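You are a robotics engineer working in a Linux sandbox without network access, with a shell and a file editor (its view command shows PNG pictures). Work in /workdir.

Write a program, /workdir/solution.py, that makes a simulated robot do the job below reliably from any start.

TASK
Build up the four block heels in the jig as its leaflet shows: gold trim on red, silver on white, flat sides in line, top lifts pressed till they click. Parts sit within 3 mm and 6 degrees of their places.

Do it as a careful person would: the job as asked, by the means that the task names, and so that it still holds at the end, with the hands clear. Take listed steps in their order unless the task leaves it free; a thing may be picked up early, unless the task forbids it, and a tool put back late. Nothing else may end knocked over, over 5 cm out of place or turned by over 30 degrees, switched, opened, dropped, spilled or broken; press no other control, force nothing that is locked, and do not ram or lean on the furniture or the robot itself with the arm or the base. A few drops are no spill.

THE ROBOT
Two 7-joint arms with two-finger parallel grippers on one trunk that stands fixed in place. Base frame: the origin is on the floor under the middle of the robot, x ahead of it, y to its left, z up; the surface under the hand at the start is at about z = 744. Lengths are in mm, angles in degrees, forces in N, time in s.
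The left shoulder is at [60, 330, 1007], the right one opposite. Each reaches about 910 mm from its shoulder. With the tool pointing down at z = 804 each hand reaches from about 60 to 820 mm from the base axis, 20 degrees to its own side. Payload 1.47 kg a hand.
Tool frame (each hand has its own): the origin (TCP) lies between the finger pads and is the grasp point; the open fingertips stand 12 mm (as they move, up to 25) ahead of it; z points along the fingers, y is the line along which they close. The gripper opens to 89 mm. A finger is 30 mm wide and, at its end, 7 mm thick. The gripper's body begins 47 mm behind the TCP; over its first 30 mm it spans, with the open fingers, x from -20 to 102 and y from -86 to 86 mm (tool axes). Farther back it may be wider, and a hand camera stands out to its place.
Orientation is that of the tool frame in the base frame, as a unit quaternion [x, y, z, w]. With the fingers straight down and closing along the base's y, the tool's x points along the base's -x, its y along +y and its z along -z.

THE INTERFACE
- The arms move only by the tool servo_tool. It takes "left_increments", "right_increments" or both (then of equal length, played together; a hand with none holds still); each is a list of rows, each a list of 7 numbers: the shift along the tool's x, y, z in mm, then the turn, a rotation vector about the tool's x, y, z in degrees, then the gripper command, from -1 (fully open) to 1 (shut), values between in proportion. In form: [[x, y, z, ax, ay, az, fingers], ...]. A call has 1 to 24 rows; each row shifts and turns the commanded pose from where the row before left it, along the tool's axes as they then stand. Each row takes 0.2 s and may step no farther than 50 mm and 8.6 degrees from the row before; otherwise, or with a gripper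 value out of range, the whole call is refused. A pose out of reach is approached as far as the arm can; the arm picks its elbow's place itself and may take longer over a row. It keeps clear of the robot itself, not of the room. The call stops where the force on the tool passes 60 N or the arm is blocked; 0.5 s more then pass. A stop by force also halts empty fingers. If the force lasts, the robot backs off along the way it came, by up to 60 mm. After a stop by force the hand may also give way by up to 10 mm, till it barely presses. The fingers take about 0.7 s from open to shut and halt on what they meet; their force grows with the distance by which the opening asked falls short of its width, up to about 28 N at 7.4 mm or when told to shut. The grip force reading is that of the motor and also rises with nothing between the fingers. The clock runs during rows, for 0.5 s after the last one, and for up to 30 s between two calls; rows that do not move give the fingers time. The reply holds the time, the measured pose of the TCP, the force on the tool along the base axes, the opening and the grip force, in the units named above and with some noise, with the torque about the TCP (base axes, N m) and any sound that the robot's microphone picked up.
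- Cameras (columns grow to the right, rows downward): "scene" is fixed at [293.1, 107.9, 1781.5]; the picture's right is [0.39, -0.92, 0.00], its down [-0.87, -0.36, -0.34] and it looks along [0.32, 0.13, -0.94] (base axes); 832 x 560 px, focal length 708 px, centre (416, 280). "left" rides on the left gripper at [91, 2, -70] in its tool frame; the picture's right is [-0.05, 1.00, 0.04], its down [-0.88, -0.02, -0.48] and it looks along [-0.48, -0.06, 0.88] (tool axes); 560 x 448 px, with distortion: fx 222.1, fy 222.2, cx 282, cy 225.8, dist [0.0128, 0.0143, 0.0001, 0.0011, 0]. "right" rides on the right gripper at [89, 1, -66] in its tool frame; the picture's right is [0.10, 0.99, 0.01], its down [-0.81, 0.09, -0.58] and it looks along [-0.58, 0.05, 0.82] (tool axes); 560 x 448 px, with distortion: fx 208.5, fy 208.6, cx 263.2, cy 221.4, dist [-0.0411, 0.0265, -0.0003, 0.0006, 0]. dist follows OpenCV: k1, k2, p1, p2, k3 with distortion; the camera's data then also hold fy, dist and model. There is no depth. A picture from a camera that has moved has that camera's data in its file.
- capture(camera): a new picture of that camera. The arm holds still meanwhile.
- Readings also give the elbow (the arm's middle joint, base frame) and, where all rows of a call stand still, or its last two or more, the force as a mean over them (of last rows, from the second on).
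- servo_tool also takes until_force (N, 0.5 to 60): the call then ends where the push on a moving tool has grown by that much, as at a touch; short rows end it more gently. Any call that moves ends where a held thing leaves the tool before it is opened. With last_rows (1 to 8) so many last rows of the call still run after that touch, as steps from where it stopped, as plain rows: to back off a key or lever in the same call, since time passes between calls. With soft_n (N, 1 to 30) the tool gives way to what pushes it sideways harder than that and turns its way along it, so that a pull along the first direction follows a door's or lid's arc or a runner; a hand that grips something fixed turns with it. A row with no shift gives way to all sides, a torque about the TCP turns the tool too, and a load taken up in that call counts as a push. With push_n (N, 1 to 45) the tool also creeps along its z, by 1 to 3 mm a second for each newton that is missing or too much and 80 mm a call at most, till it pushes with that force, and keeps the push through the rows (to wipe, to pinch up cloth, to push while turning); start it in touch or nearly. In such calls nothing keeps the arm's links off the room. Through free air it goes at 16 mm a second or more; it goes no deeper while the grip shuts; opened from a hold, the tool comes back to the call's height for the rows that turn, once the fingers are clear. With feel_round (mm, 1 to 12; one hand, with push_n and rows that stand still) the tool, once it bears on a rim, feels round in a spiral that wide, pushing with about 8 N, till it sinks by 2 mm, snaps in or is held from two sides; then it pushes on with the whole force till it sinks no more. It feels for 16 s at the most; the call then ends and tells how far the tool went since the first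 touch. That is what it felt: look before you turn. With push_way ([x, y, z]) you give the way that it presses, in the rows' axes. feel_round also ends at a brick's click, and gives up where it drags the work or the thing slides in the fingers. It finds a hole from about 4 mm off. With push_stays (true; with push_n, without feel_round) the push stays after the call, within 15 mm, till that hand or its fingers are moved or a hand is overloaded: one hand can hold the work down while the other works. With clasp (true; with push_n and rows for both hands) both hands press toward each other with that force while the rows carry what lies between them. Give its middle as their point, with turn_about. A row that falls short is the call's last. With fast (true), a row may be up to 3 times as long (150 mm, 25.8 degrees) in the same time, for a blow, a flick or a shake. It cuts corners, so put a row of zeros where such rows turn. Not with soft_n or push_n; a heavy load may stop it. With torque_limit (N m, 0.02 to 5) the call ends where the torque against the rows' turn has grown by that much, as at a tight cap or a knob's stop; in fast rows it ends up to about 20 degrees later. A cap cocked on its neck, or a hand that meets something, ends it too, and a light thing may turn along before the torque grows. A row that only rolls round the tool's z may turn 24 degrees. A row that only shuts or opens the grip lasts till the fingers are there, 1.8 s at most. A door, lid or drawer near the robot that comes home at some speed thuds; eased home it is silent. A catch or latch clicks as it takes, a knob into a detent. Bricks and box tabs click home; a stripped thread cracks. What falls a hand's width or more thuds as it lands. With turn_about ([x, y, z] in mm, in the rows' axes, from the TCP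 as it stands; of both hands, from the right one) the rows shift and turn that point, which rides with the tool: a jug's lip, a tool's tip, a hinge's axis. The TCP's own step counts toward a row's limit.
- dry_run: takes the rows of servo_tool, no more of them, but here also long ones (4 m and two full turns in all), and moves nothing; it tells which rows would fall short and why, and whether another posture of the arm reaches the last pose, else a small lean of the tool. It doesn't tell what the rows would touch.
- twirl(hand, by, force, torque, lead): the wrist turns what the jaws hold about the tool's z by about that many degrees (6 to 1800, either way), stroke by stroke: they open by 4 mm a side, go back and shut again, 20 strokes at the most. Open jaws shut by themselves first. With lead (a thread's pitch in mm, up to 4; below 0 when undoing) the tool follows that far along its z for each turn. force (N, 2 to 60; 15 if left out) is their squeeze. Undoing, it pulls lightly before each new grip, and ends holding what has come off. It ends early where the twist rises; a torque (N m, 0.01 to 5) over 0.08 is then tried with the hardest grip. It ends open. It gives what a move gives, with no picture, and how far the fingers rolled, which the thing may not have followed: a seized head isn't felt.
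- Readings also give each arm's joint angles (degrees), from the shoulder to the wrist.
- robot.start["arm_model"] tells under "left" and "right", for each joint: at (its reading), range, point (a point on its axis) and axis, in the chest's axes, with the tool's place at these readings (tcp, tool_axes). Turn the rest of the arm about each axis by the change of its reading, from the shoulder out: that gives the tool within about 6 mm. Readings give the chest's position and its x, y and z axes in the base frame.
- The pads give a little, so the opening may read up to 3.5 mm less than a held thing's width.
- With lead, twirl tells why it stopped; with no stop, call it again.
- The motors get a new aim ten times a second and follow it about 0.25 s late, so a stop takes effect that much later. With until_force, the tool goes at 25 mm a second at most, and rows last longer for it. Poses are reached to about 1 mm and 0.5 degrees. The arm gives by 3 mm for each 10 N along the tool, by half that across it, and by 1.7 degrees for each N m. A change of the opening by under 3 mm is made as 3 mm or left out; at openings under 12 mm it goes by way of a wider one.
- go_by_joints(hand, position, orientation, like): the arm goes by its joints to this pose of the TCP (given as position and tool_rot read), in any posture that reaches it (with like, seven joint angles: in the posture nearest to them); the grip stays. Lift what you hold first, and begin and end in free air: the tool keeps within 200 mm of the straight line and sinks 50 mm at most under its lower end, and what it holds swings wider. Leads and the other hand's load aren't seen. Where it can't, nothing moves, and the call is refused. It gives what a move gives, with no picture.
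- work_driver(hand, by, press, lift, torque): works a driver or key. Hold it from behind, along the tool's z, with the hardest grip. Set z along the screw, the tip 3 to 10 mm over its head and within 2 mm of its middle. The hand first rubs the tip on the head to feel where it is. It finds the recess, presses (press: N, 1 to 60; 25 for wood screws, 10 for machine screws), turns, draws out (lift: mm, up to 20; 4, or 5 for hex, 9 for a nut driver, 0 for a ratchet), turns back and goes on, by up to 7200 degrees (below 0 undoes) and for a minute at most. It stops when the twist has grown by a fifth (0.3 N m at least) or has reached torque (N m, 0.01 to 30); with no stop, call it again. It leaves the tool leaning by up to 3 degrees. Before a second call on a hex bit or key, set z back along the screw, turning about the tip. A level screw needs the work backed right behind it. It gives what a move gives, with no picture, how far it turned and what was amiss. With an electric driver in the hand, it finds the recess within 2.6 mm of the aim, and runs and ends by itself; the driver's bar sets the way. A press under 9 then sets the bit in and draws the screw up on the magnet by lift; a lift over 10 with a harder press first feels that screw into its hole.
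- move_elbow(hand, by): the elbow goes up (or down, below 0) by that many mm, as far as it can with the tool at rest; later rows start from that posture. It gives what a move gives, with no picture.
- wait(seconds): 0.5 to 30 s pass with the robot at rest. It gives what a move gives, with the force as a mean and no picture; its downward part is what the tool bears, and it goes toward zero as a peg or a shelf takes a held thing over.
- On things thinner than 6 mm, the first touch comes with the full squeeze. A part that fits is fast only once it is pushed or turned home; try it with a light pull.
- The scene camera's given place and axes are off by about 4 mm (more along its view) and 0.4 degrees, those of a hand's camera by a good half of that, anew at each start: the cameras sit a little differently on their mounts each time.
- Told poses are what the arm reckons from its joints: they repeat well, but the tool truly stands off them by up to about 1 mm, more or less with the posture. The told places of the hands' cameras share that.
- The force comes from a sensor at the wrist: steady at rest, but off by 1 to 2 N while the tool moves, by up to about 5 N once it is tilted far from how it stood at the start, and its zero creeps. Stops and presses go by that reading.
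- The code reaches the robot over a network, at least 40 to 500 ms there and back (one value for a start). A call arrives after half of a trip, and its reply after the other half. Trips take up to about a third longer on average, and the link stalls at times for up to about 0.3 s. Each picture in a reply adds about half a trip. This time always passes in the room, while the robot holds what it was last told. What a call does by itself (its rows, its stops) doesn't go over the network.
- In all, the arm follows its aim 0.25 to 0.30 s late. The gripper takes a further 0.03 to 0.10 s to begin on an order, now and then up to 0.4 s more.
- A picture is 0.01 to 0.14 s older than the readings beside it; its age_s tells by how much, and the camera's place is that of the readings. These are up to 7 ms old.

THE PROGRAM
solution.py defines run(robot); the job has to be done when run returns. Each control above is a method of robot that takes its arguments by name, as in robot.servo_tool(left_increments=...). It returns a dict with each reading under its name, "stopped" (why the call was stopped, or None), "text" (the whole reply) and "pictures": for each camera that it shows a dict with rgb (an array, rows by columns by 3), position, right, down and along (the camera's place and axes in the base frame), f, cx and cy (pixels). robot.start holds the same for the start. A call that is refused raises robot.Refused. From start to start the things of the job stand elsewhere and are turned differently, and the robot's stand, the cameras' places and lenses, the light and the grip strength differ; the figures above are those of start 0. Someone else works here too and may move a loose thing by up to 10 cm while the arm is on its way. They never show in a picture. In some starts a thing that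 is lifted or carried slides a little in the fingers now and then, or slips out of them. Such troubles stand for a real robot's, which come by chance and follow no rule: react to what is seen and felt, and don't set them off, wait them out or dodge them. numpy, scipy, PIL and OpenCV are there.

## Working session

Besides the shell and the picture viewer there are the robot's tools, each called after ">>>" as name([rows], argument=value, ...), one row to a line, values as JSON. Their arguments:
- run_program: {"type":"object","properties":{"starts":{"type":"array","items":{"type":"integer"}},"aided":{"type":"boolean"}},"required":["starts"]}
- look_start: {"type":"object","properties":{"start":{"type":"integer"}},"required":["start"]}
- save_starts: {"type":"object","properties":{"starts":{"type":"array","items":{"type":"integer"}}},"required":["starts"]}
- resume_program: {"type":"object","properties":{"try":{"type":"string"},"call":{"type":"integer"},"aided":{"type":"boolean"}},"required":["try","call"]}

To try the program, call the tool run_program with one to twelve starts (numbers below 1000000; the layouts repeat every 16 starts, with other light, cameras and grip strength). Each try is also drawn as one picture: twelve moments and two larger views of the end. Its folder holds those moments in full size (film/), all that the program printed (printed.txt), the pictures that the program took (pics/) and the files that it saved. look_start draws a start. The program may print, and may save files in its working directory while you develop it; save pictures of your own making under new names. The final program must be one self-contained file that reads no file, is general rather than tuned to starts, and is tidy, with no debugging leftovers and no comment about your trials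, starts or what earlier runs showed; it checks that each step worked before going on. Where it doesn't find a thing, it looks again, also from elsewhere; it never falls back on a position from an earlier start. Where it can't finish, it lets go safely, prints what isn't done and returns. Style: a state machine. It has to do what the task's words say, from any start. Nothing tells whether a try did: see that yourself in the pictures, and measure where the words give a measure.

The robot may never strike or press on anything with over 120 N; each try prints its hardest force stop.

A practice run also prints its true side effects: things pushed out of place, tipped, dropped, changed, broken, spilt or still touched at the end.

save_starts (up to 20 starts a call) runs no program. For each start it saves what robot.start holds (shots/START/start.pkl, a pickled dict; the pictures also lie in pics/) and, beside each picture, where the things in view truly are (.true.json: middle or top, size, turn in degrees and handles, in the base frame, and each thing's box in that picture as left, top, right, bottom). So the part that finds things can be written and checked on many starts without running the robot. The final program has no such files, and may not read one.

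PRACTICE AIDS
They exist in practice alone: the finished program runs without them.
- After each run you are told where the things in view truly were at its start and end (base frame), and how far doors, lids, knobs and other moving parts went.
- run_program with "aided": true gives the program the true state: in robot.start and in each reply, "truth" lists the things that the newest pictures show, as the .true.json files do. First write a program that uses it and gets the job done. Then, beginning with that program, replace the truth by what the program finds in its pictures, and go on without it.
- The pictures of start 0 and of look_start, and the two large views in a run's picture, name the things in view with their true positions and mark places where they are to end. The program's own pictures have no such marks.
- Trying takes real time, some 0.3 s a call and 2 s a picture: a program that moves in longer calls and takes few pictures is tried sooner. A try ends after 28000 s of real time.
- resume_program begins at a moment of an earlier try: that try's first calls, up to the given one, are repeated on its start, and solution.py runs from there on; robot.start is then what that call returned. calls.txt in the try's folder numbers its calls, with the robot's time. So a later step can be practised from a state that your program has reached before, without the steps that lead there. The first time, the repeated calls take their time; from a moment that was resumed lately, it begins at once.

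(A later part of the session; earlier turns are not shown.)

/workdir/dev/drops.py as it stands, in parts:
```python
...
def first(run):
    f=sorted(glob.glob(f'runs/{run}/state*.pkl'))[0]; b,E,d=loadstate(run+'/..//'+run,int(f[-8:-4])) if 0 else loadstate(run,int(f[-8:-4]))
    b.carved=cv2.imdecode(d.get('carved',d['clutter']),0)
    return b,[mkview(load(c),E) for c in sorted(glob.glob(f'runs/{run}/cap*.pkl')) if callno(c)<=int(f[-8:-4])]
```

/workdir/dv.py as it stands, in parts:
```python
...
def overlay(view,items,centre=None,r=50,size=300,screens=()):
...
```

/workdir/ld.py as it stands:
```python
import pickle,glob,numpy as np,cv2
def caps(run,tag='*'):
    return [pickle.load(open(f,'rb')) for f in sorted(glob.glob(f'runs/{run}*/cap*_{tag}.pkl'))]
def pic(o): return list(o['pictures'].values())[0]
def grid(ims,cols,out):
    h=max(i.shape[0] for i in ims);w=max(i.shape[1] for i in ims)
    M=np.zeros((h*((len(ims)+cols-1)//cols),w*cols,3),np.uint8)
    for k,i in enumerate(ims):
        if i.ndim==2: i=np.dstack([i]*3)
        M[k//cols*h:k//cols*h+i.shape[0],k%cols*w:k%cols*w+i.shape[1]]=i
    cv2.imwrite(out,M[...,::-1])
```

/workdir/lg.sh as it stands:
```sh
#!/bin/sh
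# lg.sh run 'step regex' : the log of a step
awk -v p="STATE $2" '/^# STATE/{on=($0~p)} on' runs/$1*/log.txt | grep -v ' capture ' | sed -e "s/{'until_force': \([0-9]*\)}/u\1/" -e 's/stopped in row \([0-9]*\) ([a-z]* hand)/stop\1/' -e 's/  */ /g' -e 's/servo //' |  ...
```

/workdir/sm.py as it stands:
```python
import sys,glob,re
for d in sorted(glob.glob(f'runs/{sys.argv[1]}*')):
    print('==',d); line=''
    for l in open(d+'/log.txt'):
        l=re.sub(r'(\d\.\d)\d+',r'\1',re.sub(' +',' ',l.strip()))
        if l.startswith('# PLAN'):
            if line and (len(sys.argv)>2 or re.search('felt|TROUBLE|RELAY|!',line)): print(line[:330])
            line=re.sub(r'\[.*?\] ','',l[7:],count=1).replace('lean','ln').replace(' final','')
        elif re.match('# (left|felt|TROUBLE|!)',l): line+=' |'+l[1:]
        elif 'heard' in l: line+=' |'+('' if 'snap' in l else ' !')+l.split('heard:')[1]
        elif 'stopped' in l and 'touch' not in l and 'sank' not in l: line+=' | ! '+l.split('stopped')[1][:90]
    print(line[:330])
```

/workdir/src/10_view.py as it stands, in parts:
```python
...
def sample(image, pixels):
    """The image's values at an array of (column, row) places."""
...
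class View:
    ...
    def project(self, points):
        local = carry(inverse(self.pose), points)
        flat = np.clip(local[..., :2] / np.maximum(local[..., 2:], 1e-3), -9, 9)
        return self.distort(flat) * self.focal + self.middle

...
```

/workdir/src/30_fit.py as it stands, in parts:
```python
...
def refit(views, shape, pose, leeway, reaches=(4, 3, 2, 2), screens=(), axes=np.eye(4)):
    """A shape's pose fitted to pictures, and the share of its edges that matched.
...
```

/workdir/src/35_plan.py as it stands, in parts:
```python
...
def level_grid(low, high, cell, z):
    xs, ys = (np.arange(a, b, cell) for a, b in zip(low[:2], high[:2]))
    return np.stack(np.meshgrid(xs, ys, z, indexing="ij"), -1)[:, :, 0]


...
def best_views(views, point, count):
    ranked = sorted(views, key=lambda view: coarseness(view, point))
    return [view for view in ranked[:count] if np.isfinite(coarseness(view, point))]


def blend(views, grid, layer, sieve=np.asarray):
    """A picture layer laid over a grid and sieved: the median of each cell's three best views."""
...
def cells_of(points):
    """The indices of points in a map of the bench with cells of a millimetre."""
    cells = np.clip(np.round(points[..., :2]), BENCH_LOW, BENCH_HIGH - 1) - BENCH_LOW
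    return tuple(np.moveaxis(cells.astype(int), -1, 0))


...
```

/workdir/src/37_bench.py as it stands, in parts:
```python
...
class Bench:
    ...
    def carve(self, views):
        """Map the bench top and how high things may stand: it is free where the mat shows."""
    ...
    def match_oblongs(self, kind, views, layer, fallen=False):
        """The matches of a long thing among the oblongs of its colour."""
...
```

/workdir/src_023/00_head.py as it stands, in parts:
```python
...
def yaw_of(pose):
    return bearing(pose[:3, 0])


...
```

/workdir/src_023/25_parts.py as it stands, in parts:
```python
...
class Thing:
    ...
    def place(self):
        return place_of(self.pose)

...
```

>>> run_program(starts=[16,21,22,27,28,33,36,41,42,45], aided=true)

```text
start 16: the program ran to its end; ended at 1675 s after 568 calls; force stops 0; side effects: none; picture: runs/026_start16/film.png
truly, at the start (base frame, mm): keeper bar middle [670.0, 244.0, 751.0], turned 92.0 degrees; red block heel middle [482.0, 646.0, 766.0], turned -3.0 degrees; steel heel tube middle [717.0, 430.0, 766.0], turned 80.0 degrees; gold trim plate middle [592.0, 77.0, 748.0], turned -15.0 degrees; red block heel middle [411.0, 283.0, 766.0], turned -102.0 degrees; steel heel tube middle [720.0, 399.0, 766.0], turned 62.0 degrees; gold trim plate middle [621.0, 546.0, 748.0], turned -161.0 degrees; white block heel middle [747.0, -125.0, 766.0], turned 95.0 degrees; steel heel tube middle [723.0, 368.0, 766.0], turned 82.0 degrees; silver trim plate middle [715.0, 562.0, 748.0], turned -31.0 degrees; white block heel middle [761.0, -49.0, 766.0], turned 6.0 degrees; steel heel tube middle [725.0, 337.0, 766.0], turned -107.0 degrees; silver trim plate middle [660.0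, 6.0, 748.0], turned -119.0 degrees; top lift middle [766.0, 250.0, 760.0], turned -93.0 degrees; top lift middle [507.0, 243.0, 753.0], turned 8.0 degrees; top lift middle [396.0, 93.0, 753.0], turned -8.0 degrees
truly, at the end (base frame, mm): keeper bar middle [670.0, 244.0, 751.0], turned 92.0 degrees; red block heel middle [593.0, 370.0, 778.0], turned -93.0 degrees; steel heel tube middle [717.0, 430.0, 766.0], turned 80.0 degrees; gold trim plate middle [592.0, 77.0, 748.0], turned -15.0 degrees; red block heel middle [583.0, 324.0, 786.0], turned -71.0 degrees; steel heel tube middle [720.0, 399.0, 766.0], turned 62.0 degrees; gold trim plate middle [621.0, 546.0, 748.0], turned -161.0 degrees; white block heel middle [747.0, -125.0, 766.0], turned 95.0 degrees; steel heel tube middle [723.0, 368.0, 766.0], turned 82.0 degrees; silver trim plate middle [715.0, 562.0, 748.0], turned -31.0 degrees; white block heel middle [761.0, -49.0, 766.0], turned 6.0 degrees; steel heel tube middle [725.0, 337.0, 766.0], turned -107.0 degrees; silver trim plate middle [660.0, 6.0, 748.0], turned -119.0 degrees; top lift middle [766.0, 250.0, 760.0], turned -93.0 degrees; top lift middle [507.0, 243.0, 753.0], turned 8.0 degrees; top lift middle [396.0, 93.0, 753.0], turned -8.0 degrees
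heel 2: the left arm was stopped on its way: stopped (left hand): the held thing left the tool; the commanded pose is now the measured one
heel 2: it is not in its place
heel 2: the part is not in sight
heel 2: the part is not in sight
heel 2: the part is not in sight
heel 2: the part is not where it was
heel 2: the part is not in sight
heel 2: the part is not in sight
heel 2: the part is not in sight
heel 2: the part is not where it was
Not done: heel 2, heel 3, heel 4, keeper, tube 1, tube 2, tube 3, tube 4, trim 1, trim 2, trim 3, trim 4, lift 1, lift 2, lift 3, lift 4

start 21: the program ran to its end; ended at 1068 s after 387 calls; force stops 0; side effects: hm chase was pushed out of place; picture: runs/026_start21/film.png
truly, at the start (base frame, mm): keeper bar middle [707.0, -72.0, 743.0], turned -98.0 degrees; red block heel middle [514.0, -232.0, 759.0], turned -106.0 degrees; steel heel tube middle [704.0, 249.0, 759.0], turned 160.0 degrees; gold trim plate middle [756.0, -306.0, 741.0], turned -172.0 degrees; red block heel middle [434.0, 73.0, 759.0], turned 72.0 degrees; steel heel tube middle [722.0, 224.0, 759.0], turned -146.0 degrees; gold trim plate middle [768.0, 342.0, 741.0], turned -42.0 degrees; white block heel middle [521.0, 266.0, 759.0], turned -57.0 degrees; steel heel tube middle [739.0, 199.0, 759.0], turned 168.0 degrees; silver trim plate middle [535.0, 360.0, 741.0], turned -121.0 degrees; white block heel middle [423.0, -139.0, 759.0], turned -172.0 degrees; steel heel tube middle [757.0, 174.0, 759.0], turned -108.0 degrees; silver trim plate middle [539.0, -348.0, 741.0], turned 64.0 degrees; top lift middle [664.0, 293.0, 745.0], turned 109.0 degrees; top lift middle [495.0, -53.0, 745.0], turned 30.0 degrees; top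 lift middle [659.0, -279.0, 745.0], turned 149.0 degrees
truly, at the end (base frame, mm): keeper bar middle [594.0, 19.0, 755.0], turned -92.0 degrees; red block heel middle [626.0, 52.0, 770.0], turned -93.0 degrees; steel heel tube middle [705.0, 248.0, 759.0], turned 160.0 degrees; gold trim plate middle [756.0, -306.0, 741.0], turned -172.0 degrees; red block heel middle [629.0, 121.0, 770.0], turned -91.0 degrees; gold trim plate middle [768.0, 342.0, 741.0], turned -42.0 degrees; white block heel middle [624.0, -17.0, 770.0], turned -89.0 degrees; steel heel tube middle [741.0, 198.0, 759.0], turned 168.0 degrees; silver trim plate middle [535.0, 360.0, 741.0], turned -121.0 degrees; white block heel middle [622.0, -86.0, 770.0], turned -93.0 degrees; steel heel tube middle [758.0, 173.0, 759.0], turned -107.0 degrees; silver trim plate middle [539.0, -348.0, 741.0], turned 64.0 degrees; top lift middle [664.0, 293.0, 745.0], turned 109.0 degrees; top lift middle [495.0, -53.0, 745.0], turned 30.0 degrees; top lift middle [659.0, -279.0, 745.0], turned 149.0 degrees; top lift middle [800.0, -242.0, 745.0], turned -36.0 degrees
tube 1: the part is not where it was
tube 1: no hand can get at the part
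tube 1: the fingers met something
tube 1: the fingers met something
tube 1: the fingers met something
tube 1: the fingers met something
tube 1: the fingers met something
tube 1: the fingers met something
tube 1: the fingers met something
tube 1: the part is not where it was
Not done: tube 1, tube 2, tube 3, tube 4, trim 1, trim 2, trim 3, trim 4, lift 1, lift 2, lift 3, lift 4

start 22: the program ran to its end; ended at 881 s after 533 calls; force stops 0; side effects: none; picture: runs/026_start22/film.png
truly, at the start (base frame, mm): keeper bar middle [661.0, 94.0, 740.0], turned -94.0 degrees; red block heel middle [428.0, 204.0, 755.0], turned -167.0 degrees; steel heel tube middle [734.0, 200.0, 756.0], turned 133.0 degrees; gold trim plate middle [550.0, 229.0, 737.0], turned 99.0 degrees; red block heel middle [503.0, -319.0, 755.0], turned -41.0 degrees; steel heel tube middle [728.0, 170.0, 756.0], turned -19.0 degrees; gold trim plate middle [655.0, -141.0, 737.0], turned 35.0 degrees; white block heel middle [461.0, -166.0, 755.0], turned -103.0 degrees; steel heel tube middle [721.0, 139.0, 756.0], turned -35.0 degrees; silver trim plate middle [536.0, -251.0, 737.0], turned 13.0 degrees; white block heel middle [615.0, 332.0, 755.0], turned 14.0 degrees; steel heel tube middle [715.0, 109.0, 756.0], turned -131.0 degrees; silver trim plate middle [302.0, 268.0, 737.0], turned 134.0 degrees; top lift middle [734.0, -259.0, 742.0], turned 75.0 degrees; top lift middle [543.0, -161.0, 742.0], turned -33.0 degrees; top lift middle [449.0, -22.0, 742.0], turned -84.0 degrees
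truly, at the end (base frame, mm): keeper bar middle [540.0, 29.0, 752.0], turned -87.0 degrees; red block heel middle [568.0, 135.0, 767.0], turned -87.0 degrees; gold trim plate middle [568.0, 135.0, 793.0], turned -87.0 degrees; red block heel middle [571.0, 65.0, 767.0], turned -87.0 degrees; steel heel tube middle [571.0, 65.0, 779.0], turned 22.0 degrees; gold trim plate middle [571.0, 65.0, 793.0], turned -87.0 degrees; white block heel middle [577.0, -75.0, 767.0], turned -87.0 degrees; steel heel tube middle [574.0, -5.0, 779.0], turned -55.0 degrees; silver trim plate middle [577.0, -75.0, 793.0], turned -86.0 degrees; white block heel middle [574.0, -5.0, 767.0], turned -86.0 degrees; silver trim plate middle [574.0, -5.0, 793.0], turned -88.0 degrees; top lift middle [574.0, -5.0, 795.0], turned -87.0 degrees; top lift middle [571.0, 65.0, 795.0], turned -87.0 degrees; top lift middle [568.0, 135.0, 795.0], turned -86.0 degrees; top lift middle [577.0, -75.0, 795.0], turned -87.0 degrees
All four heels are built up.

start 27: the program ran to its end; ended at 901 s after 580 calls; force stops 0; side effects: none; picture: runs/026_start27/film.png
truly, at the start (base frame, mm): keeper bar middle [653.0, 373.0, 753.0], turned -89.0 degrees; red block heel middle [725.0, 687.0, 768.0], turned -127.0 degrees; steel heel tube middle [736.0, 535.0, 769.0], turned -173.0 degrees; gold trim plate middle [365.0, 669.0, 750.0], turned -150.0 degrees; red block heel middle [346.0, 481.0, 768.0], turned -132.0 degrees; steel heel tube middle [729.0, 504.0, 769.0], turned 2.0 degrees; gold trim plate middle [606.0, 155.0, 750.0], turned -116.0 degrees; white block heel middle [440.0, 399.0, 768.0], turned -96.0 degrees; steel heel tube middle [722.0, 474.0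, 769.0], turned -135.0 degrees; silver trim plate middle [760.0, -5.0, 750.0], turned 180.0 degrees; white block heel middle [576.0, 102.0, 768.0], turned 69.0 degrees; steel heel tube middle [715.0, 443.0, 769.0], turned -132.0 degrees; silver trim plate middle [484.0, 608.0, 750.0], turned -95.0 degrees; top lift middle [543.0, 716.0, 755.0], turned -111.0 degrees; top lift middle [675.0, 154.0, 755.0], turned -121.0 degrees; top lift middle [435.0, 197.0, 755.0], turned 4.0 degrees
truly, at the end (base frame, mm): keeper bar middle [532.0, 362.0, 764.0], turned 95.0 degrees; red block heel middle [555.0, 469.0, 780.0], turned -85.0 degrees; gold trim plate middle [555.0, 469.0, 806.0], turned -84.0 degrees; red block heel middle [561.0, 399.0, 780.0], turned -85.0 degrees; gold trim plate middle [561.0, 399.0, 806.0], turned -85.0 degrees; white block heel middle [569.0, 329.0, 780.0], turned -84.0 degrees; silver trim plate middle [575.0, 258.0, 806.0], turned -86.0 degrees; white block heel middle [575.0, 258.0, 780.0], turned -85.0 degrees; silver trim plate middle [569.0, 330.0, 806.0], turned -85.0 degrees; top lift middle [555.0, 469.0, 809.0], turned -86.0 degrees; top lift middle [576.0, 258.0, 809.0], turned -85.0 degrees; top lift middle [570.0, 329.0, 809.0], turned -86.0 degrees; top lift middle [561.0, 399.0, 809.0], turned -86.0 degrees
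All four heels are built up.

start 28: the program ran to its end; ended at 1124 s after 593 calls; force stops 0; side effects: none; picture: runs/026_start28/film.png
truly, at the start (base frame, mm): keeper bar middle [714.0, 75.0, 746.0], turned -86.0 degrees; red block heel middle [714.0, 337.0, 762.0], turned -44.0 degrees; steel heel tube middle [765.0, 210.0, 762.0], turned 93.0 degrees; gold trim plate middle [410.0, 214.0, 744.0], turned -125.0 degrees; red block heel middle [816.0, 299.0, 762.0], turned 92.0 degrees; steel heel tube middle [772.0, 179.0, 762.0], turned 143.0 degrees; gold trim plate middle [506.0, 108.0, 744.0], turned 107.0 degrees; white block heel middle [464.0, 43.0, 762.0], turned 94.0 degrees; steel heel tube middle [779.0, 148.0, 762.0], turned -155.0 degrees; silver trim plate middle [471.0, -130.0, 744.0], turned -130.0 degrees; white block heel middle [602.0, -201.0, 762.0], turned 33.0 degrees; steel heel tube middle [785.0, 117.0, 762.0], turned 134.0 degrees; silver trim plate middle [379.0, 74.0, 744.0], turned -33.0 degrees; top lift middle [700.0, -192.0, 748.0], turned 171.0 degrees; top lift middle [461.0, 147.0, 748.0], turned 117.0 degrees; top lift middle [540.0, -86.0, 748.0], turned -103.0 degrees
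truly, at the end (base frame, mm): keeper bar middle [587.0, 54.0, 758.0], turned -92.0 degrees; red block heel middle [624.0, 160.0, 774.0], turned -92.0 degrees; gold trim plate middle [624.0, 160.0, 800.0], turned -94.0 degrees; red block heel middle [621.0, 89.0, 774.0], turned -92.0 degrees; gold trim plate middle [622.0, 89.0, 800.0], turned -93.0 degrees; white block heel middle [618.0, 18.0, 774.0], turned -92.0 degrees; silver trim plate middle [617.0, -55.0, 800.0], turned -93.0 degrees; white block heel middle [616.0, -55.0, 774.0], turned -93.0 degrees; steel heel tube middle [617.0, -55.0, 786.0], turned 120.0 degrees; silver trim plate middle [619.0, 18.0, 800.0], turned -93.0 degrees; top lift middle [617.0, -55.0, 802.0], turned -92.0 degrees; top lift middle [624.0, 160.0, 802.0], turned -92.0 degrees; top lift middle [622.0, 89.0, 802.0], turned -90.0 degrees; top lift middle [619.0, 17.0, 802.0], turned -93.0 degrees
All four heels are built up.

start 33: the program ran to its end; ended at 942 s after 570 calls; force stops 0; side effects: none; picture: runs/026_start33/film.png
truly, at the start (base frame, mm): keeper bar middle [661.0, 298.0, 753.0], turned -91.0 degrees; red block heel middle [545.0, -122.0, 770.0], turned -97.0 degrees; steel heel tube middle [727.0, 441.0, 770.0], turned 177.0 degrees; gold trim plate middle [443.0, 229.0, 751.0], turned 165.0 degrees; red block heel middle [589.0, 554.0, 770.0], turned -60.0 degrees; steel heel tube middle [727.0, 407.0, 770.0], turned -52.0 degrees; gold trim plate middle [486.0, 63.0, 751.0], turned -88.0 degrees; white block heel middle [435.0, -21.0, 770.0], turned -154.0 degrees; steel heel tube middle [727.0, 374.0, 770.0], turned 131.0 degrees; silver trim plate middle [718.0, -18.0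, 751.0], turned 23.0 degrees; white block heel middle [426.0, 512.0, 770.0], turned -16.0 degrees; steel heel tube middle [727.0, 340.0, 770.0], turned 115.0 degrees; silver trim plate middle [465.0, 367.0, 751.0], turned -27.0 degrees; top lift middle [739.0, 529.0, 755.0], turned 146.0 degrees; top lift middle [585.0, 442.0, 755.0], turned -149.0 degrees; top lift middle [616.0, 15.0, 755.0], turned 103.0 degrees
truly, at the end (base frame, mm): keeper bar middle [552.0, 230.0, 766.0], turned -89.0 degrees; red block heel middle [585.0, 269.0, 783.0], turned -88.0 degrees; gold trim plate middle [585.0, 345.0, 810.0], turned -85.0 degrees; red block heel middle [584.0, 345.0, 783.0], turned -87.0 degrees; gold trim plate middle [586.0, 269.0, 810.0], turned -88.0 degrees; white block heel middle [590.0, 117.0, 783.0], turned -89.0 degrees; silver trim plate middle [591.0, 117.0, 810.0], turned -88.0 degrees; white block heel middle [588.0, 193.0, 783.0], turned -88.0 degrees; steel heel tube middle [591.0, 117.0, 796.0], turned 56.0 degrees; silver trim plate middle [589.0, 193.0, 810.0], turned -89.0 degrees; top lift middle [585.0, 345.0, 813.0], turned -90.0 degrees; top lift middle [586.0, 269.0, 813.0], turned -86.0 degrees; top lift middle [589.0, 193.0, 813.0], turned -89.0 degrees; top lift middle [590.0, 117.0, 813.0], turned -88.0 degrees; spare glue bottle middle [370.0, 824.0, 832.0], turned 168.0 degrees; clamp nut middle [454.0, 621.0, 755.0], turned -68.0 degrees
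All four heels are built up.

start 36: the program ran to its end; ended at 1100 s after 663 calls; force stops 0; side effects: none; picture: runs/026_start36/film.png
truly, at the start (base frame, mm): keeper bar middle [655.0, -2.0, 745.0], turned -90.0 degrees; red block heel middle [433.0, 77.0, 762.0], turned -90.0 degrees; steel heel tube middle [745.0, 198.0, 763.0], turned -7.0 degrees; gold trim plate middle [700.0, 263.0, 742.0], turned -35.0 degrees; red block heel middle [478.0, 386.0, 762.0], turned 28.0 degrees; steel heel tube middle [735.0, 165.0, 763.0], turned -167.0 degrees; gold trim plate middle [443.0, -186.0, 742.0], turned -78.0 degrees; white block heel middle [405.0, -286.0, 762.0], turned 4.0 degrees; steel heel tube middle [724.0, 132.0, 763.0], turned -91.0 degrees; silver trim plate middle [583.0, -313.0, 742.0], turned -13.0 degrees; white block heel middle [512.0, -314.0, 762.0], turned 37.0 degrees; steel heel tube middle [713.0, 100.0, 763.0], turned 62.0 degrees; silver trim plate middle [761.0, 267.0, 742.0], turned 61.0 degrees; top lift middle [500.0, -27.0, 747.0], turned 176.0 degrees; top lift middle [518.0, 258.0, 747.0], turned -16.0 degrees; top lift middle [628.0, -233.0, 747.0], turned -144.0 degrees
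truly, at the end (base frame, mm): keeper bar middle [551.0, 11.0, 758.0], turned 91.0 degrees; red block heel middle [588.0, 49.0, 775.0], turned -89.0 degrees; gold trim plate middle [587.0, 126.0, 804.0], turned -89.0 degrees; red block heel middle [587.0, 126.0, 775.0], turned -89.0 degrees; gold trim plate middle [588.0, 50.0, 804.0], turned -88.0 degrees; white block heel middle [589.0, -27.0, 775.0], turned -88.0 degrees; silver trim plate middle [590.0, -104.0, 804.0], turned -90.0 degrees; white block heel middle [589.0, -104.0, 775.0], turned -87.0 degrees; steel heel tube middle [589.0, -104.0, 788.0], turned 25.0 degrees; silver trim plate middle [590.0, -27.0, 804.0], turned -91.0 degrees; top lift middle [588.0, 49.0, 806.0], turned -90.0 degrees; top lift middle [587.0, 126.0, 806.0], turned -89.0 degrees; top lift middle [590.0, -27.0, 806.0], turned -89.0 degrees; top lift middle [589.0, -104.0, 806.0], turned -88.0 degrees
heel 2: the part is not where it was
heel 4: the right arm was stopped on its way: stopped (right hand): the held thing left the tool; the commanded pose is now the measured one
All four heels are built up.

start 41: the program ran to its end; ended at 1292 s after 682 calls; force stops 0; side effects: none; picture: runs/026_start41/film.png
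truly, at the start (base frame, mm): keeper bar middle [649.0, 28.0, 752.0], turned -86.0 degrees; red block heel middle [499.0, 219.0, 768.0], turned 6.0 degrees; steel heel tube middle [744.0, 181.0, 768.0], turned -84.0 degrees; gold trim plate middle [475.0, 63.0, 750.0], turned 137.0 degrees; red block heel middle [557.0, 246.0, 768.0], turned 171.0 degrees; steel heel tube middle [749.0, 151.0, 768.0], turned -105.0 degrees; gold trim plate middle [606.0, -209.0, 750.0], turned 164.0 degrees; white block heel middle [399.0, -65.0, 768.0], turned 20.0 degrees; steel heel tube middle [755.0, 121.0, 768.0], turned 140.0 degrees; silver trim plate middle [661.0, 307.0, 750.0], turned -160.0 degrees; white block heel middle [437.0, 9.0, 768.0], turned -132.0 degrees; steel heel tube middle [761.0, 90.0, 768.0], turned -180.0 degrees; silver trim plate middle [519.0, -333.0, 750.0], turned -23.0 degrees; top lift middle [583.0, 190.0, 754.0], turned -171.0 degrees; top lift middle [753.0, -315.0, 754.0], turned -76.0 degrees; top lift middle [466.0, -218.0, 754.0], turned 43.0 degrees
truly, at the end (base frame, mm): keeper bar middle [538.0, -1.0, 764.0], turned -89.0 degrees; red block heel middle [569.0, 35.0, 779.0], turned -89.0 degrees; gold trim plate middle [570.0, 103.0, 805.0], turned -86.0 degrees; red block heel middle [569.0, 103.0, 779.0], turned -89.0 degrees; steel heel tube middle [569.0, 35.0, 791.0], turned -39.0 degrees; gold trim plate middle [568.0, 35.0, 805.0], turned -89.0 degrees; white block heel middle [571.0, -105.0, 779.0], turned -89.0 degrees; steel heel tube middle [571.0, -36.0, 791.0], turned 173.0 degrees; silver trim plate middle [572.0, -36.0, 805.0], turned -89.0 degrees; white block heel middle [571.0, -36.0, 779.0], turned -89.0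 degrees; silver trim plate middle [572.0, -105.0, 805.0], turned -87.0 degrees; top lift middle [570.0, 103.0, 807.0], turned -90.0 degrees; top lift middle [572.0, -105.0, 807.0], turned -89.0 degrees; top lift middle [569.0, 35.0, 807.0], turned -92.0 degrees; top lift middle [572.0, -36.0, 807.0], turned -89.0 degrees; spare glue bottle middle [354.0, 535.0, 832.0], turned -24.0 degrees
keeper: the left arm was stopped on its way: stopped (left hand): the held thing left the tool; the commanded pose is now the measured one
keeper: it is not in its place
trim 1: the part is not where it was
trim 2: the part is not where it was
lift 1: it did not go in
lift 1: it did not go in
lift 1: it did not go in
All four heels are built up.

start 42: the program ran to its end; ended at 1044 s after 554 calls; force stops 0; side effects: none; picture: runs/026_start42/film.png
truly, at the start (base frame, mm): keeper bar middle [670.0, 86.0, 748.0], turned -95.0 degrees; red block heel middle [337.0, -21.0, 763.0], turned 173.0 degrees; steel heel tube middle [735.0, 240.0, 764.0], turned -30.0 degrees; gold trim plate middle [816.0, 345.0, 746.0], turned -74.0 degrees; red block heel middle [445.0, 113.0, 763.0], turned -81.0 degrees; steel heel tube middle [734.0, 209.0, 764.0], turned 76.0 degrees; gold trim plate middle [587.0, 396.0, 746.0], turned -159.0 degrees; white block heel middle [688.0, 329.0, 763.0], turned 98.0 degrees; steel heel tube middle [734.0, 179.0, 764.0], turned 103.0 degrees; silver trim plate middle [629.0, -321.0, 746.0], turned 89.0 degrees; white block heel middle [548.0, 339.0, 763.0], turned -166.0 degrees; steel heel tube middle [734.0, 148.0, 764.0], turned -130.0 degrees; silver trim plate middle [518.0, -262.0, 746.0], turned -47.0 degrees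; top lift middle [673.0, -140.0, 750.0], turned -20.0 degrees; top lift middle [784.0, -206.0, 750.0], turned 98.0 degrees; top lift middle [576.0, -319.0, 750.0], turned 8.0 degrees
truly, at the end (base frame, mm): keeper bar middle [553.0, 95.0, 759.0], turned -88.0 degrees; red block heel middle [585.0, 130.0, 775.0], turned -88.0 degrees; gold trim plate middle [585.0, 130.0, 800.0], turned -88.0 degrees; red block heel middle [582.0, 198.0, 775.0], turned -88.0 degrees; gold trim plate middle [582.0, 198.0, 800.0], turned -85.0 degrees; white block heel middle [588.0, -8.0, 775.0], turned -88.0 degrees; silver trim plate middle [589.0, -8.0, 800.0], turned -88.0 degrees; white block heel middle [586.0, 61.0, 775.0], turned -88.0 degrees; steel heel tube middle [589.0, -8.0, 786.0], turned -125.0 degrees; silver trim plate middle [587.0, 61.0, 800.0], turned -88.0 degrees; top lift middle [582.0, 198.0, 802.0], turned -88.0 degrees; top lift middle [587.0, 61.0, 802.0], turned -89.0 degrees; top lift middle [589.0, -8.0, 802.0], turned -86.0 degrees; top lift middle [585.0, 130.0, 802.0], turned -88.0 degrees
All four heels are built up.

start 45: the program ran to its end; ended at 938 s after 572 calls; force stops 0; side effects: none; picture: runs/026_start45/film.png
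truly, at the start (base frame, mm): keeper bar middle [743.0, 102.0, 747.0], turned -88.0 degrees; red block heel middle [529.0, -27.0, 764.0], turned -157.0 degrees; steel heel tube middle [820.0, 250.0, 764.0], turned 161.0 degrees; gold trim plate middle [674.0, 298.0, 744.0], turned -113.0 degrees; red block heel middle [524.0, -149.0, 764.0], turned 150.0 degrees; steel heel tube middle [824.0, 216.0, 764.0], turned -71.0 degrees; gold trim plate middle [745.0, 392.0, 744.0], turned -5.0 degrees; white block heel middle [536.0, 194.0, 764.0], turned -11.0 degrees; steel heel tube middle [828.0, 182.0, 764.0], turned -19.0 degrees; silver trim plate middle [536.0, -324.0, 744.0], turned 110.0 degrees; white block heel middle [424.0, 261.0, 764.0], turned 22.0 degrees; steel heel tube middle [833.0, 148.0, 764.0], turned -138.0 degrees; silver trim plate middle [610.0, -137.0, 744.0], turned 78.0 degrees; top lift middle [783.0, -242.0, 749.0], turned 17.0 degrees; top lift middle [587.0, -192.0, 749.0], turned 123.0 degrees; top lift middle [487.0, 78.0, 749.0], turned -137.0 degrees
truly, at the end (base frame, mm): keeper bar middle [596.0, 84.0, 760.0], turned -95.0 degrees; red block heel middle [640.0, 195.0, 777.0], turned -95.0 degrees; gold trim plate middle [636.0, 118.0, 805.0], turned -94.0 degrees; red block heel middle [635.0, 119.0, 777.0], turned -95.0 degrees; gold trim plate middle [641.0, 195.0, 805.0], turned -95.0 degrees; white block heel middle [621.0, -34.0, 777.0], turned -96.0 degrees; silver trim plate middle [622.0, -33.0, 805.0], turned -95.0 degrees; white block heel middle [628.0, 43.0, 777.0], turned -95.0 degrees; steel heel tube middle [621.0, -34.0, 790.0], turned -153.0 degrees; silver trim plate middle [628.0, 42.0, 805.0], turned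 -95.0 degrees; top lift middle [621.0, -34.0, 808.0], turned -96.0 degrees; top lift middle [628.0, 43.0, 808.0], turned -95.0 degrees; top lift middle [641.0, 195.0, 808.0], turned -96.0 degrees; top lift middle [636.0, 119.0, 808.0], turned -95.0 degrees
All four heels are built up.
```

```bash
cd /workdir; cp -r src src_026; python3 sm.py 026_start16 | cut -c1-330; ./lg.sh 026_start16 'heel 2' 200 | head -64 | tail -52
```

```text
== runs/026_start16
heel 2 left t0>0 g2 ln 0 0 yaw 0 | !  (left hand): the held thing left the tool; the commanded pose is now the measured one | TROUBLE heel 2 carry_over the left arm was stopped on its way: stopped (left hand): the held thing left the tool; the commanded pose is now the measured one | TROUBLE heel 2 check it is not in its place |
heel 2 left t127>127 g0 ln 0 0 yaw 160 RELAY [473.1 319.9 783.3] | TROUBLE heel 2 approach the part is not where it was | ! lost at [574. 328. 744.] [([593.0, 370.0, 778.0], -93.0, 0), ([583.0, 324.0, 786.0], -71.0, 63)] | ! lost at [580. 308. 744.] [([593.0, 370.0, 778.0], -93.0, 0), ([583.0, 324.0, 786.0], -71.0, 63)] | ! lost
heel 2 left t139>139 g0 ln 0 0 yaw 62 RELAY [457.8 304.6 789.8] | TROUBLE heel 2 approach the part is not where it was
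88 159.8 l [ 0.14 -0.21 -60. ] p [410.9, 283.0, 854.0] F [0.0, -0.5, -0.4] gap 37.7 27.8 
# STATE heel 2 carry_over call 88
89 161.7 go_by l p [590.7, 300.8, 863.9] F [-0.2, -0.3, 0.2] gap 0.0 22.5 stopped (left hand): the held thing left the tool; the commanded pose is now the measured one
# TROUBLE heel 2 carry_over the left arm was stopped on its way: stopped (left hand): the held thing left the tool; the commanded pose is now the measured one
# STATE heel 2 recover call 89
90 164.1 l [ 0.99 -0.27 -44.99] p [590.3, 300.3, 908.4] F [-0.1, -0.8, 0.1] gap 0.0 22.8 
91 165.5 l [0. 0. 0.] p [590.3, 300.3, 908.5] F [-0.1, -0.8, 0.0] gap 50.0 0.1 
# STATE heel 2 check call 91
# seen heel share 0.50 moved [-0.43 -1.34 0. ] turned [ -0. 0. -11.8] true-est [-13.7 24.6 8.4] yaw 28.5 tilt 63/0.0
93 168.2 go_by l p [597.4, 300.4, 885.2] F [-0.5, -0.5, 0.0] gap 50.0 0.0 
95 172.1 go_by l p [597.7, 301.1, 885.4] F [-0.1, -0.4, 0.1] gap 50.0 0.1 
# seen heel share 0.45 moved [-0. -1.81 -0. ] turned [ -0. 0. -31.] true-est [-14.2 25. 8.4] yaw 47.7 tilt 63/0.0
# TROUBLE heel 2 check it is not in its place
# STATE heel 2 recover call 96
# STATE heel 2 search call 96
97 175.3 go_by l p [597.6, 301.1, 889.5] F [0.0, -0.6, 0.1] gap 50.0 0.0 
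98 177.8 go_by l p [597.8, 301.0, 893.6] F [-0.1, -0.5, -0.1] gap 50.0 0.0 
100 180.8 go_by l p [597.2, 300.4, 893.4] F [-0.1, -0.7, 0.1] gap 50.0 0.1 
102 183.9 go_by l p [597.4, 300.6, 893.3] F [0.1, -0.4, -0.1] gap 50.0 0.1 
# ! lost at [597. 301. 744.] [([593.0, 370.0, 778.0], -93.0, 0), ([583.0, 324.0, 786.0], -71.0, 63)]
# STATE heel 2 sweep call 103
104 208.0 go_by l p [398.7, 189.3, 1033.5] F [0.0, -0.7, 0.0] gap 50.0 0.0 
106 210.8 go_by l p [684.5, 180.1, 1034.6] F [-0.3, -0.7, 0.0] gap 50.0 0.0 
108 213.0 go_by l p [681.5, 397.7, 1033.4] F [0.0, -0.9, 0.5] gap 50.0 0.1 
110 216.0 go_by l p [390.8, 395.1, 1034.5] F [-0.4, -0.4, 0.2] gap 50.0 0.1 
112 217.8 go_by l p [400.5, 608.4, 1034.5] F [-0.5, -0.7, 0.3] gap 50.0 0.2 
114 219.9 go_by l p [684.4, 620.3, 1033.2] F [0.2, -0.7, 0.5] gap 50.0 0.0 
116 221.9 go_by l p [150.1, 680.1, 1082.9] F [-0.2, -0.9, 0.1] gap 50.0 0.0 
117 224.3 go_by r p [335.5, -539.2, 1061.0] F [-0.1, -0.5, -0.5] gap 88.8 0.1 
118 225.8 go_by r p [392.7, -324.6, 1034.3] F [0.2, -0.8, -0.6] gap 88.8 0.0 
120 228.0 go_by r p [683.2, -323.7, 1033.8] F [-0.1, -0.3, -1.3] gap 88.8 0.0 
122 229.4 go_by r p [687.3, -103.5, 1033.8] F [0.2, -1.1, -0.1] gap 88.8 0.1 
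124 232.3 go_by r p [403.3, -113.0, 1033.9] F [-0.1, -0.3, -0.3] gap 88.8 0.1 
126 239.0 go_by r p [422.4, -472.8, 1054.6] F [0.1, -0.4, 0.2] gap 88.8 0.0 
127 240.8 go_by r p [149.7, -679.9, 1082.4] F [-0.4, -0.1, 0.3] gap 88.8 0.0 
128 242.8 go_by l p [412.2, 592.9, 1035.0] F [-0.2, -0.5, 0.1] gap 50.0 0.1 
129 245.4 go_by l p [568.0, 316.7, 966.7] F [0.0, -0.8, -0.1] gap 50.0 0.0 
130 247.2 go_by l p [567.9, 316.1, 894.0] F [-0.1, -0.6, 0.1] gap 50.0 0.0 
132 250.3 go_by l p [568.1, 316.3, 893.8] F [-0.2, -0.7, 0.6] gap 50.0 0.0 
134 253.3 go_by l p [568.0, 315.9, 894.0] F [-0.4, -0.6, 0.4] gap 50.0 0.0 
# ! lost at [568. 316. 744.] [([593.0, 370.0, 778.0], -93.0, 0), ([583.0, 324.0, 786.0], -71.0, 63)]
136 274.9 go_by l p [612.6, 293.6, 895.5] F [-0.3, -0.8, 0.6] gap 50.0 0.1 
137 277.6 go_by l p [652.2, 268.1, 893.8] F [0.0, -0.8, 0.4] gap 50.0 0.1 
139 280.7 go_by l p [652.2, 268.5, 893.9] F [-0.2, -0.7, 0.1] gap 50.0 0.1 
141 283.7 go_by l p [652.0, 268.1, 893.7] F [-0.2, -0.7, 0.1] gap 50.0 0.1 
# ! lost at [652. 268. 744.] [([593.0, 370.0, 778.0], -93.0, 0), ([583.0, 324.0, 786.0], -71.0, 63)]
143 306.4 go_by l p [660.0, 194.6, 894.1] F [-0.4, -0.7, 0.3] gap 50.0 0.0 
144 309.2 go_by l p [656.4, 119.5, 893.6] F [-0.3, -0.6, 0.4] gap 50.0 0.1 
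146 312.2 go_by l p [656.2, 119.9, 893.9] F [-0.1, -0.6, 0.5] gap 50.0 0.1 
148 315.3 go_by l p [656.2, 119.9, 894.3] F [0.0, -0.6, 0.3] gap 50.0 0.1 
# ! lost at [656. 120. 744.] []
150 339.0 go_by l p [601.9, 114.4, 897.5] F [0.0, -0.9, 0.3] gap 50.0 0.1 
```

```bash
cd /workdir && python3 - <<'E'
import cv2,numpy as np
im=cv2.imread('runs/026_start16/lost0103.jpg')
cv2.imwrite('v/a.png',np.hstack([cv2.resize(im[90:270,k*560+200:k*560+380],None,fx=2,fy=2,interpolation=cv2.INTER_CUBIC) for k in range(3)]))
E
python3 sm.py 026_start21 | cut -c1-300 | head -8; python3 sm.py 026_start36| cut -c1-330; python3 sm.py 026_start41| cut -c1-330
```

```text
== runs/026_start21
keeper right t0>0 g2 ln 0 0 yaw 90 | left 16.9 | felt [-0.8 -1.3 13.0] | left -0.9
tube 1 left t0>0 g1 ln 45 45 yaw 70 RELAY [630. 230. 736.4] | TROUBLE tube 1 approach the part is not where it was | ! lost at [777. 672. 736.] [] | TROUBLE tube 1 choose no hand can get at the part | ! lost at [774. 703. 736.] [] | ! lost at [640. 552. 736.] [] | ! lost at [560. 436. 736.] [] | ! l
tube 1 left t69>69 g1 ln 0 0 yaw -179 RELAY [615.7 248.1 739.9] | ! lost at [616. 248. 736.] [([704.0, 249.0, 759.0], 159.0, 0), ([722.0, 224.0, 759.0], -146.0, 0)]
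tube 1 left t99>99 g0 ln 0 0 yaw 92 RELAY [530.8 215.8 745.3] | TROUBLE tube 1 approach the fingers met something | ! lost at [608. 246. 736.] [([704.0, 249.0, 759.0], 159.0, 0), ([722.0, 224.0, 759.0], -146.0, 0)]
tube 1 left t100>100 g0 ln 0 0 yaw 88 RELAY [515.7 155.8 745.8] | TROUBLE tube 1 approach the fingers met something | ! lost at [607. 248. 736.] [([704.0, 248.0, 759.0], 159.0, 0), ([722.0, 223.0, 759.0], -146.0, 0)]
tube 1 left t100>100 g0 ln 0 0 yaw 90 RELAY [530.5 215.9 745.7] | TROUBLE tube 1 approach the fingers met something | ! lost at [607. 248. 736.] [([704.0, 248.0, 759.0], 159.0, 0), ([722.0, 223.0, 759.0], -146.0, 0)]
tube 1 left t99>99 g0 ln 0 0 yaw 89 RELAY [530.6 215.9 745.7] | TROUBLE tube 1 approach the fingers met something | ! lost at [606. 247. 736.] [([704.0, 248.0, 759.0], 159.0, 0), ([722.0, 223.0, 759.0], -146.0, 0)]
== runs/026_start36
heel 2 left t0>0 g2 ln 0 0 yaw 0 | TROUBLE heel 2 approach the part is not where it was | ! lost at [434. 78. 738.] [([367.0, 137.0, 762.0], -81.0, 0)]
heel 4 right t0>0 g2 ln 0 0 yaw -90 | !  (right hand): the held thing left the tool; the commanded pose is now the measured one | TROUBLE heel 4 carry_over the right arm was stopped on its way: stopped (right hand): the held thing left the tool; the commanded pose is now the measured one | ! lost at [ 568. -207. 738.] [([563.0, 
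heel 4 right t0>0 g2 ln 0 0 yaw 0 | left -0.6 | ! lost at [655. -1. 738.] [([656.0, 22.0, 745.0], -88.0, 0)] | ! lost at [657. 23. 738.] [([658.0, 44.0, 745.0], -87.0, 0)]
keeper right t0>0 g1 ln 15 15 yaw -90 RELAY [435. 50. 737.9]
tube 1 left t0>0 g2 ln 0 0 yaw 0 | left 28.2 | felt [ 0.2 -0.2 14.1]
tube 3 left t0>0 g2 ln 0 0 yaw 0 | left 29.4 | felt [ 0.7 -0.4 13.1]
tube 4 left t0>0 g2 ln 0 0 yaw 0 | left 28.3 | felt [-3.6 1.4 13.8]
trim 2 left t0>0 g2 ln 0 0 yaw -90 | left 6.0 | felt [ 1.8 2.7 -2.1]
trim 3 left t0>0 g2 ln 0 0 yaw -90 | left 5.3 | felt [ 1.1 3.4 -1.2]
lift 2 left t36>36 g2 ln 1 1 yaw 0 RELAY [467.6 3.0 749.1 ]
lift 2 left t35>0 g2 ln 35 0 yaw 0 | left 9.7 | snap | stopped in row 2 (left hand): it sank and bears again, or is held from two sides; the commanded pose is now the measured one | felt [-0.2 -2.1 -0.1] | !  in row 2 (left hand): the arm was blocked; the commanded pose is now the measured one | left -0.4
lift 3 left t37>0 g2 ln 29 8 yaw 0 | left 10.5 | felt [-1.0 -0.4 0.8] | snap | stops so far: 1 | left 0.2
lift 4 right t37>0 g2 ln 37 0 yaw 0 | left 9.9 | felt [ 0.4 -0.9 0.5] | snap | stops so far: 1 | left -0.6
== runs/026_start41
heel 4 right t0>0 g2 ln 0 0 yaw 0 | left 0.5 | ! straighten heel 4.0
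keeper left t0>0 g2 ln 0 0 yaw -90 | !  (left hand): the held thing left the tool; the commanded pose is now the measured one | TROUBLE keeper carry_over the left arm was stopped on its way: stopped (left hand): the held thing left the tool; the commanded pose is now the measured one | TROUBLE keeper check it is not in its place
tube 1 left t0>0 g2 ln 0 0 yaw 20 | left 24.6 | felt [-1.6 -0.6 11.6 ]
tube 2 left t0>0 g2 ln 8 8 yaw -80 | left 24.6 | felt [-2.4 2.7 11.8]
tube 3 left t0>0 g2 ln 8 8 yaw -80 | left 24.1 | felt [ 0.7 0.3 12.0]
trim 1 left t0>0 g2 ln 0 0 yaw 0 | TROUBLE trim 1 approach the part is not where it was | ! lost at [476. 63. 745.] [([467.0, 59.0, 750.0], 141.0, 0)]
trim 2 right t0>0 g2 ln 0 0 yaw 0 | TROUBLE trim 2 approach the part is not where it was | ! lost at [ 606. -206. 745.] [([691.0, -210.0, 750.0], 162.0, 0)]
lift 1 left t35>0 g2 ln 35 0 yaw 0 | left 10.7 | felt [-4.1 -4.5 11.2] | TROUBLE lift 1 insert it did not go in | left 10.2 | felt [ 0.4 -5.1 12.2 ] | TROUBLE lift 1 insert it did not go in | left 10.7 | felt [-4.3 -2.7 10.7] | TROUBLE lift 1 insert it did not go in
lift 1 left t36>0 g2 ln 36 0 yaw 0 | left 1.3 | ! straighten trim 19.0 | ! straighten trim 3.6 | ! straighten lift -16.3 | snap | left 0.9
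lift 4 right t39>0 g2 ln 23 16 yaw 0 | left -0.1 | snap | left 2.4
```

View /workdir/v/a.png

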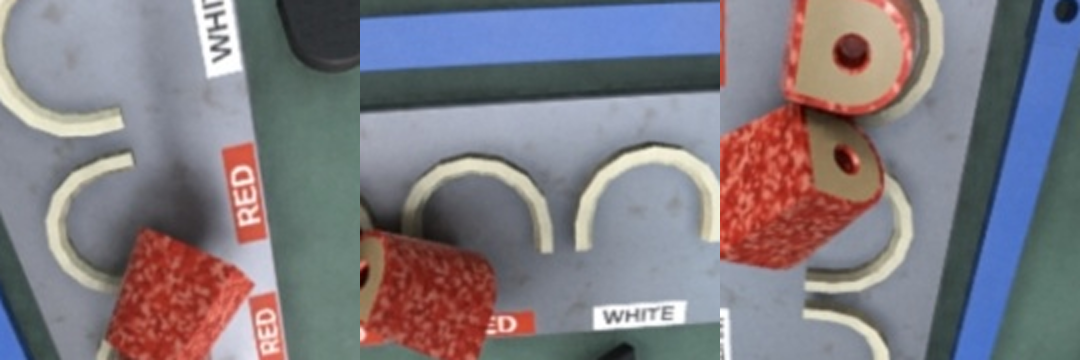

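```bash
cd /workdir && cat dev/drops.py; cat > /tmp/t.py <<'E'
import dv
from dev.drops import *
b,vs=first('026_start21'); print([(t.kind,t.place.round(),round(yaw_of(t.pose))) for t in b.things if 'rack' in t.kind])
b.things=b.things[:1]; b.carve(vs)
dv.SURE_SCORE=0.1; dv.SURE_SHARE=0.3
ims=[]
for m in b.match_oblongs('tube rack',vs,lambda v:v.wood):
    if not m: print(None); continue
    sc,t=m; print(round(sc,2),t.place,yaw_of(t.pose),refit(best_views(vs,t.place,5),t.shape,t.pose,(.01,)*6,(2,))[1])
    ims+=[overlay(v,[t.body],t.place,70,280) for v in best_views(vs,t.place,2)]
grid(ims,4,'v/a.png')
E
cp /tmp/t.py dev/t.py; python3 -m dev.t
```

```text
from dv import *
N={'tube':'tube','trim':'trim','lift':'lift','heel':'block heel','keep':'keeper'}
def cases(pattern):
    for run in sorted(glob.glob(f'runs/{pattern}*')):
        fs=capfiles(run[5:],'*-drop')
        for k in range(0,len(fs),3):
            o=[load(f) for f in fs[k:k+3]]; tag=fs[k].split('_')[-1][:-9]; kind=tag[:4]
            b,E,d=loadstate(run[5:],callno(fs[k])); vs=[mkview(x,E) for x in o]
            b.carved=cv2.imdecode(d.get('carved',d['clutter']),0)
            T={tuple(t['centre']):t for x in o for t in x['truth'] if N[kind] in t['name']}.values()
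            known=[t.place for t in b.all_of(kind)]; p=vs[1].tool[:3,3]+vs[1].tool[:3,2]*170
            T=[t for t in T if all(norm((t['centre']-q)[:2])>9 for q in known)]
            T.sort(key=lambda t:norm((t['centre']-p)[:2]))
            yield run[5:],tag,{'keep':'keeper'}.get(kind,kind),b,vs,p,T
def first(run):
    f=sorted(glob.glob(f'runs/{run}/state*.pkl'))[0]; b,E,d=loadstate(run+'/..//'+run,int(f[-8:-4])) if 0 else loadstate(run,int(f[-8:-4]))
    b.carved=cv2.imdecode(d.get('carved',d['clutter']),0)
    return b,[mkview(load(c),E) for c in sorted(glob.glob(f'runs/{run}/cap*.pkl')) if callno(c)<=int(f[-8:-4])]
[('tube rack', array([772., 718., 736.]), 7)]
0.28 [769.84 -35.31 736.35] 9.725514526278399 0.364300012588501
0.19 [776.7 -91.2 736.7] 11.72633160277076 0.3401716351509094
0.44 [771.83 717.94 736.49] 6.888614574728914 0.8168581128120422
```

View /workdir/v/a.png

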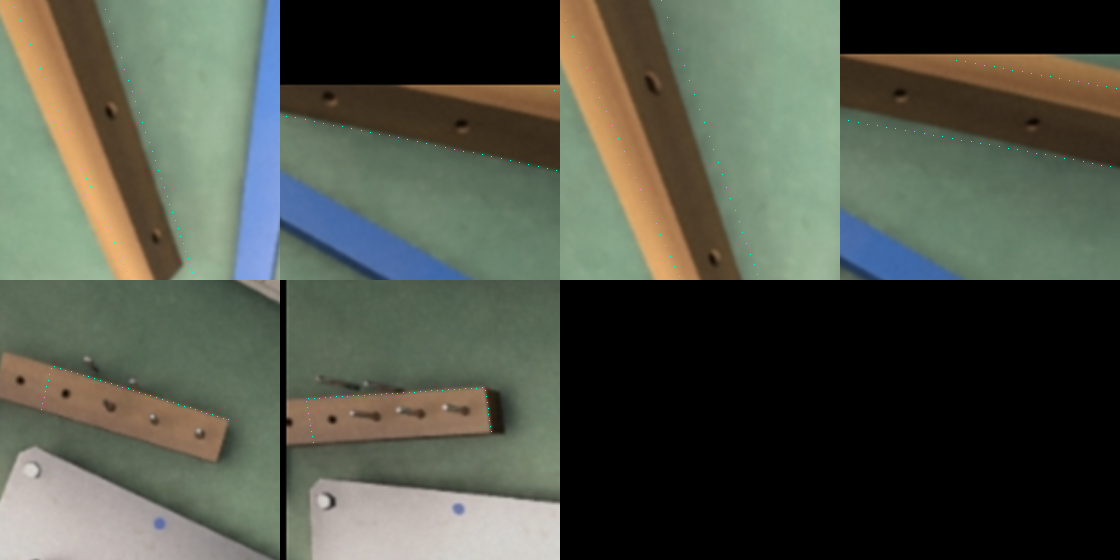

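```bash
cd /workdir && cat > dev/t.py <<'E'
import dv
from dev.drops import *
b,vs=first('026_start21')
g=level_grid((600,-300),(900,800),1.5,b.level+19)
rgb=np.dstack([blend(vs,g,lambda v:v.rgb[...,c]) for c in range(3)]); w=blend(vs,g,lambda v:v.wood)
grid([rgb[::-1,::-1].astype(np.uint8),np.uint8(200*w[::-1,::-1]+50*b.top[cells_of(g)][::-1,::-1])],1,'v/a.png')
for p in ((730,211),(770,-60)):
  P=np.array([*p,b.level+19])
  for v in best_views(vs,P,4): print(sample(v.rgb,v.project(P)),sample(v.tint,v.project(P)),sample(v.blueness,v.project(P)),v.neutral)
E
python3 -m dev.t
```

```text
[218.4  180.51 148.52] [-0.16  0.11] -0.27076364 [-0.03  0.08]
[182.86 141.33 101.56] [-0.23  0.24] -0.46771985 [-0.02  0.08]
[187.58 150.17 116.86] [-0.17  0.16] -0.32924023 [-0.05  0.09]
[156.57 119.73  87.28] [-0.22  0.22] -0.43496862 [-0.04  0.09]
[78.8  61.82 39.86] [-0.21  0.36] -0.56303763 [-0.02  0.05]
[58.05 43.97 27.49] [-0.19  0.4 ] -0.59369856 [-0.06  0.01]
[120.69 137.65 116.4 ] [0.14 0.12] 0.021105867 [-0.02  0.04]
[63.48 49.08 31.03] [-0.2   0.39] -0.5943271 [-0.04  0.02]
```

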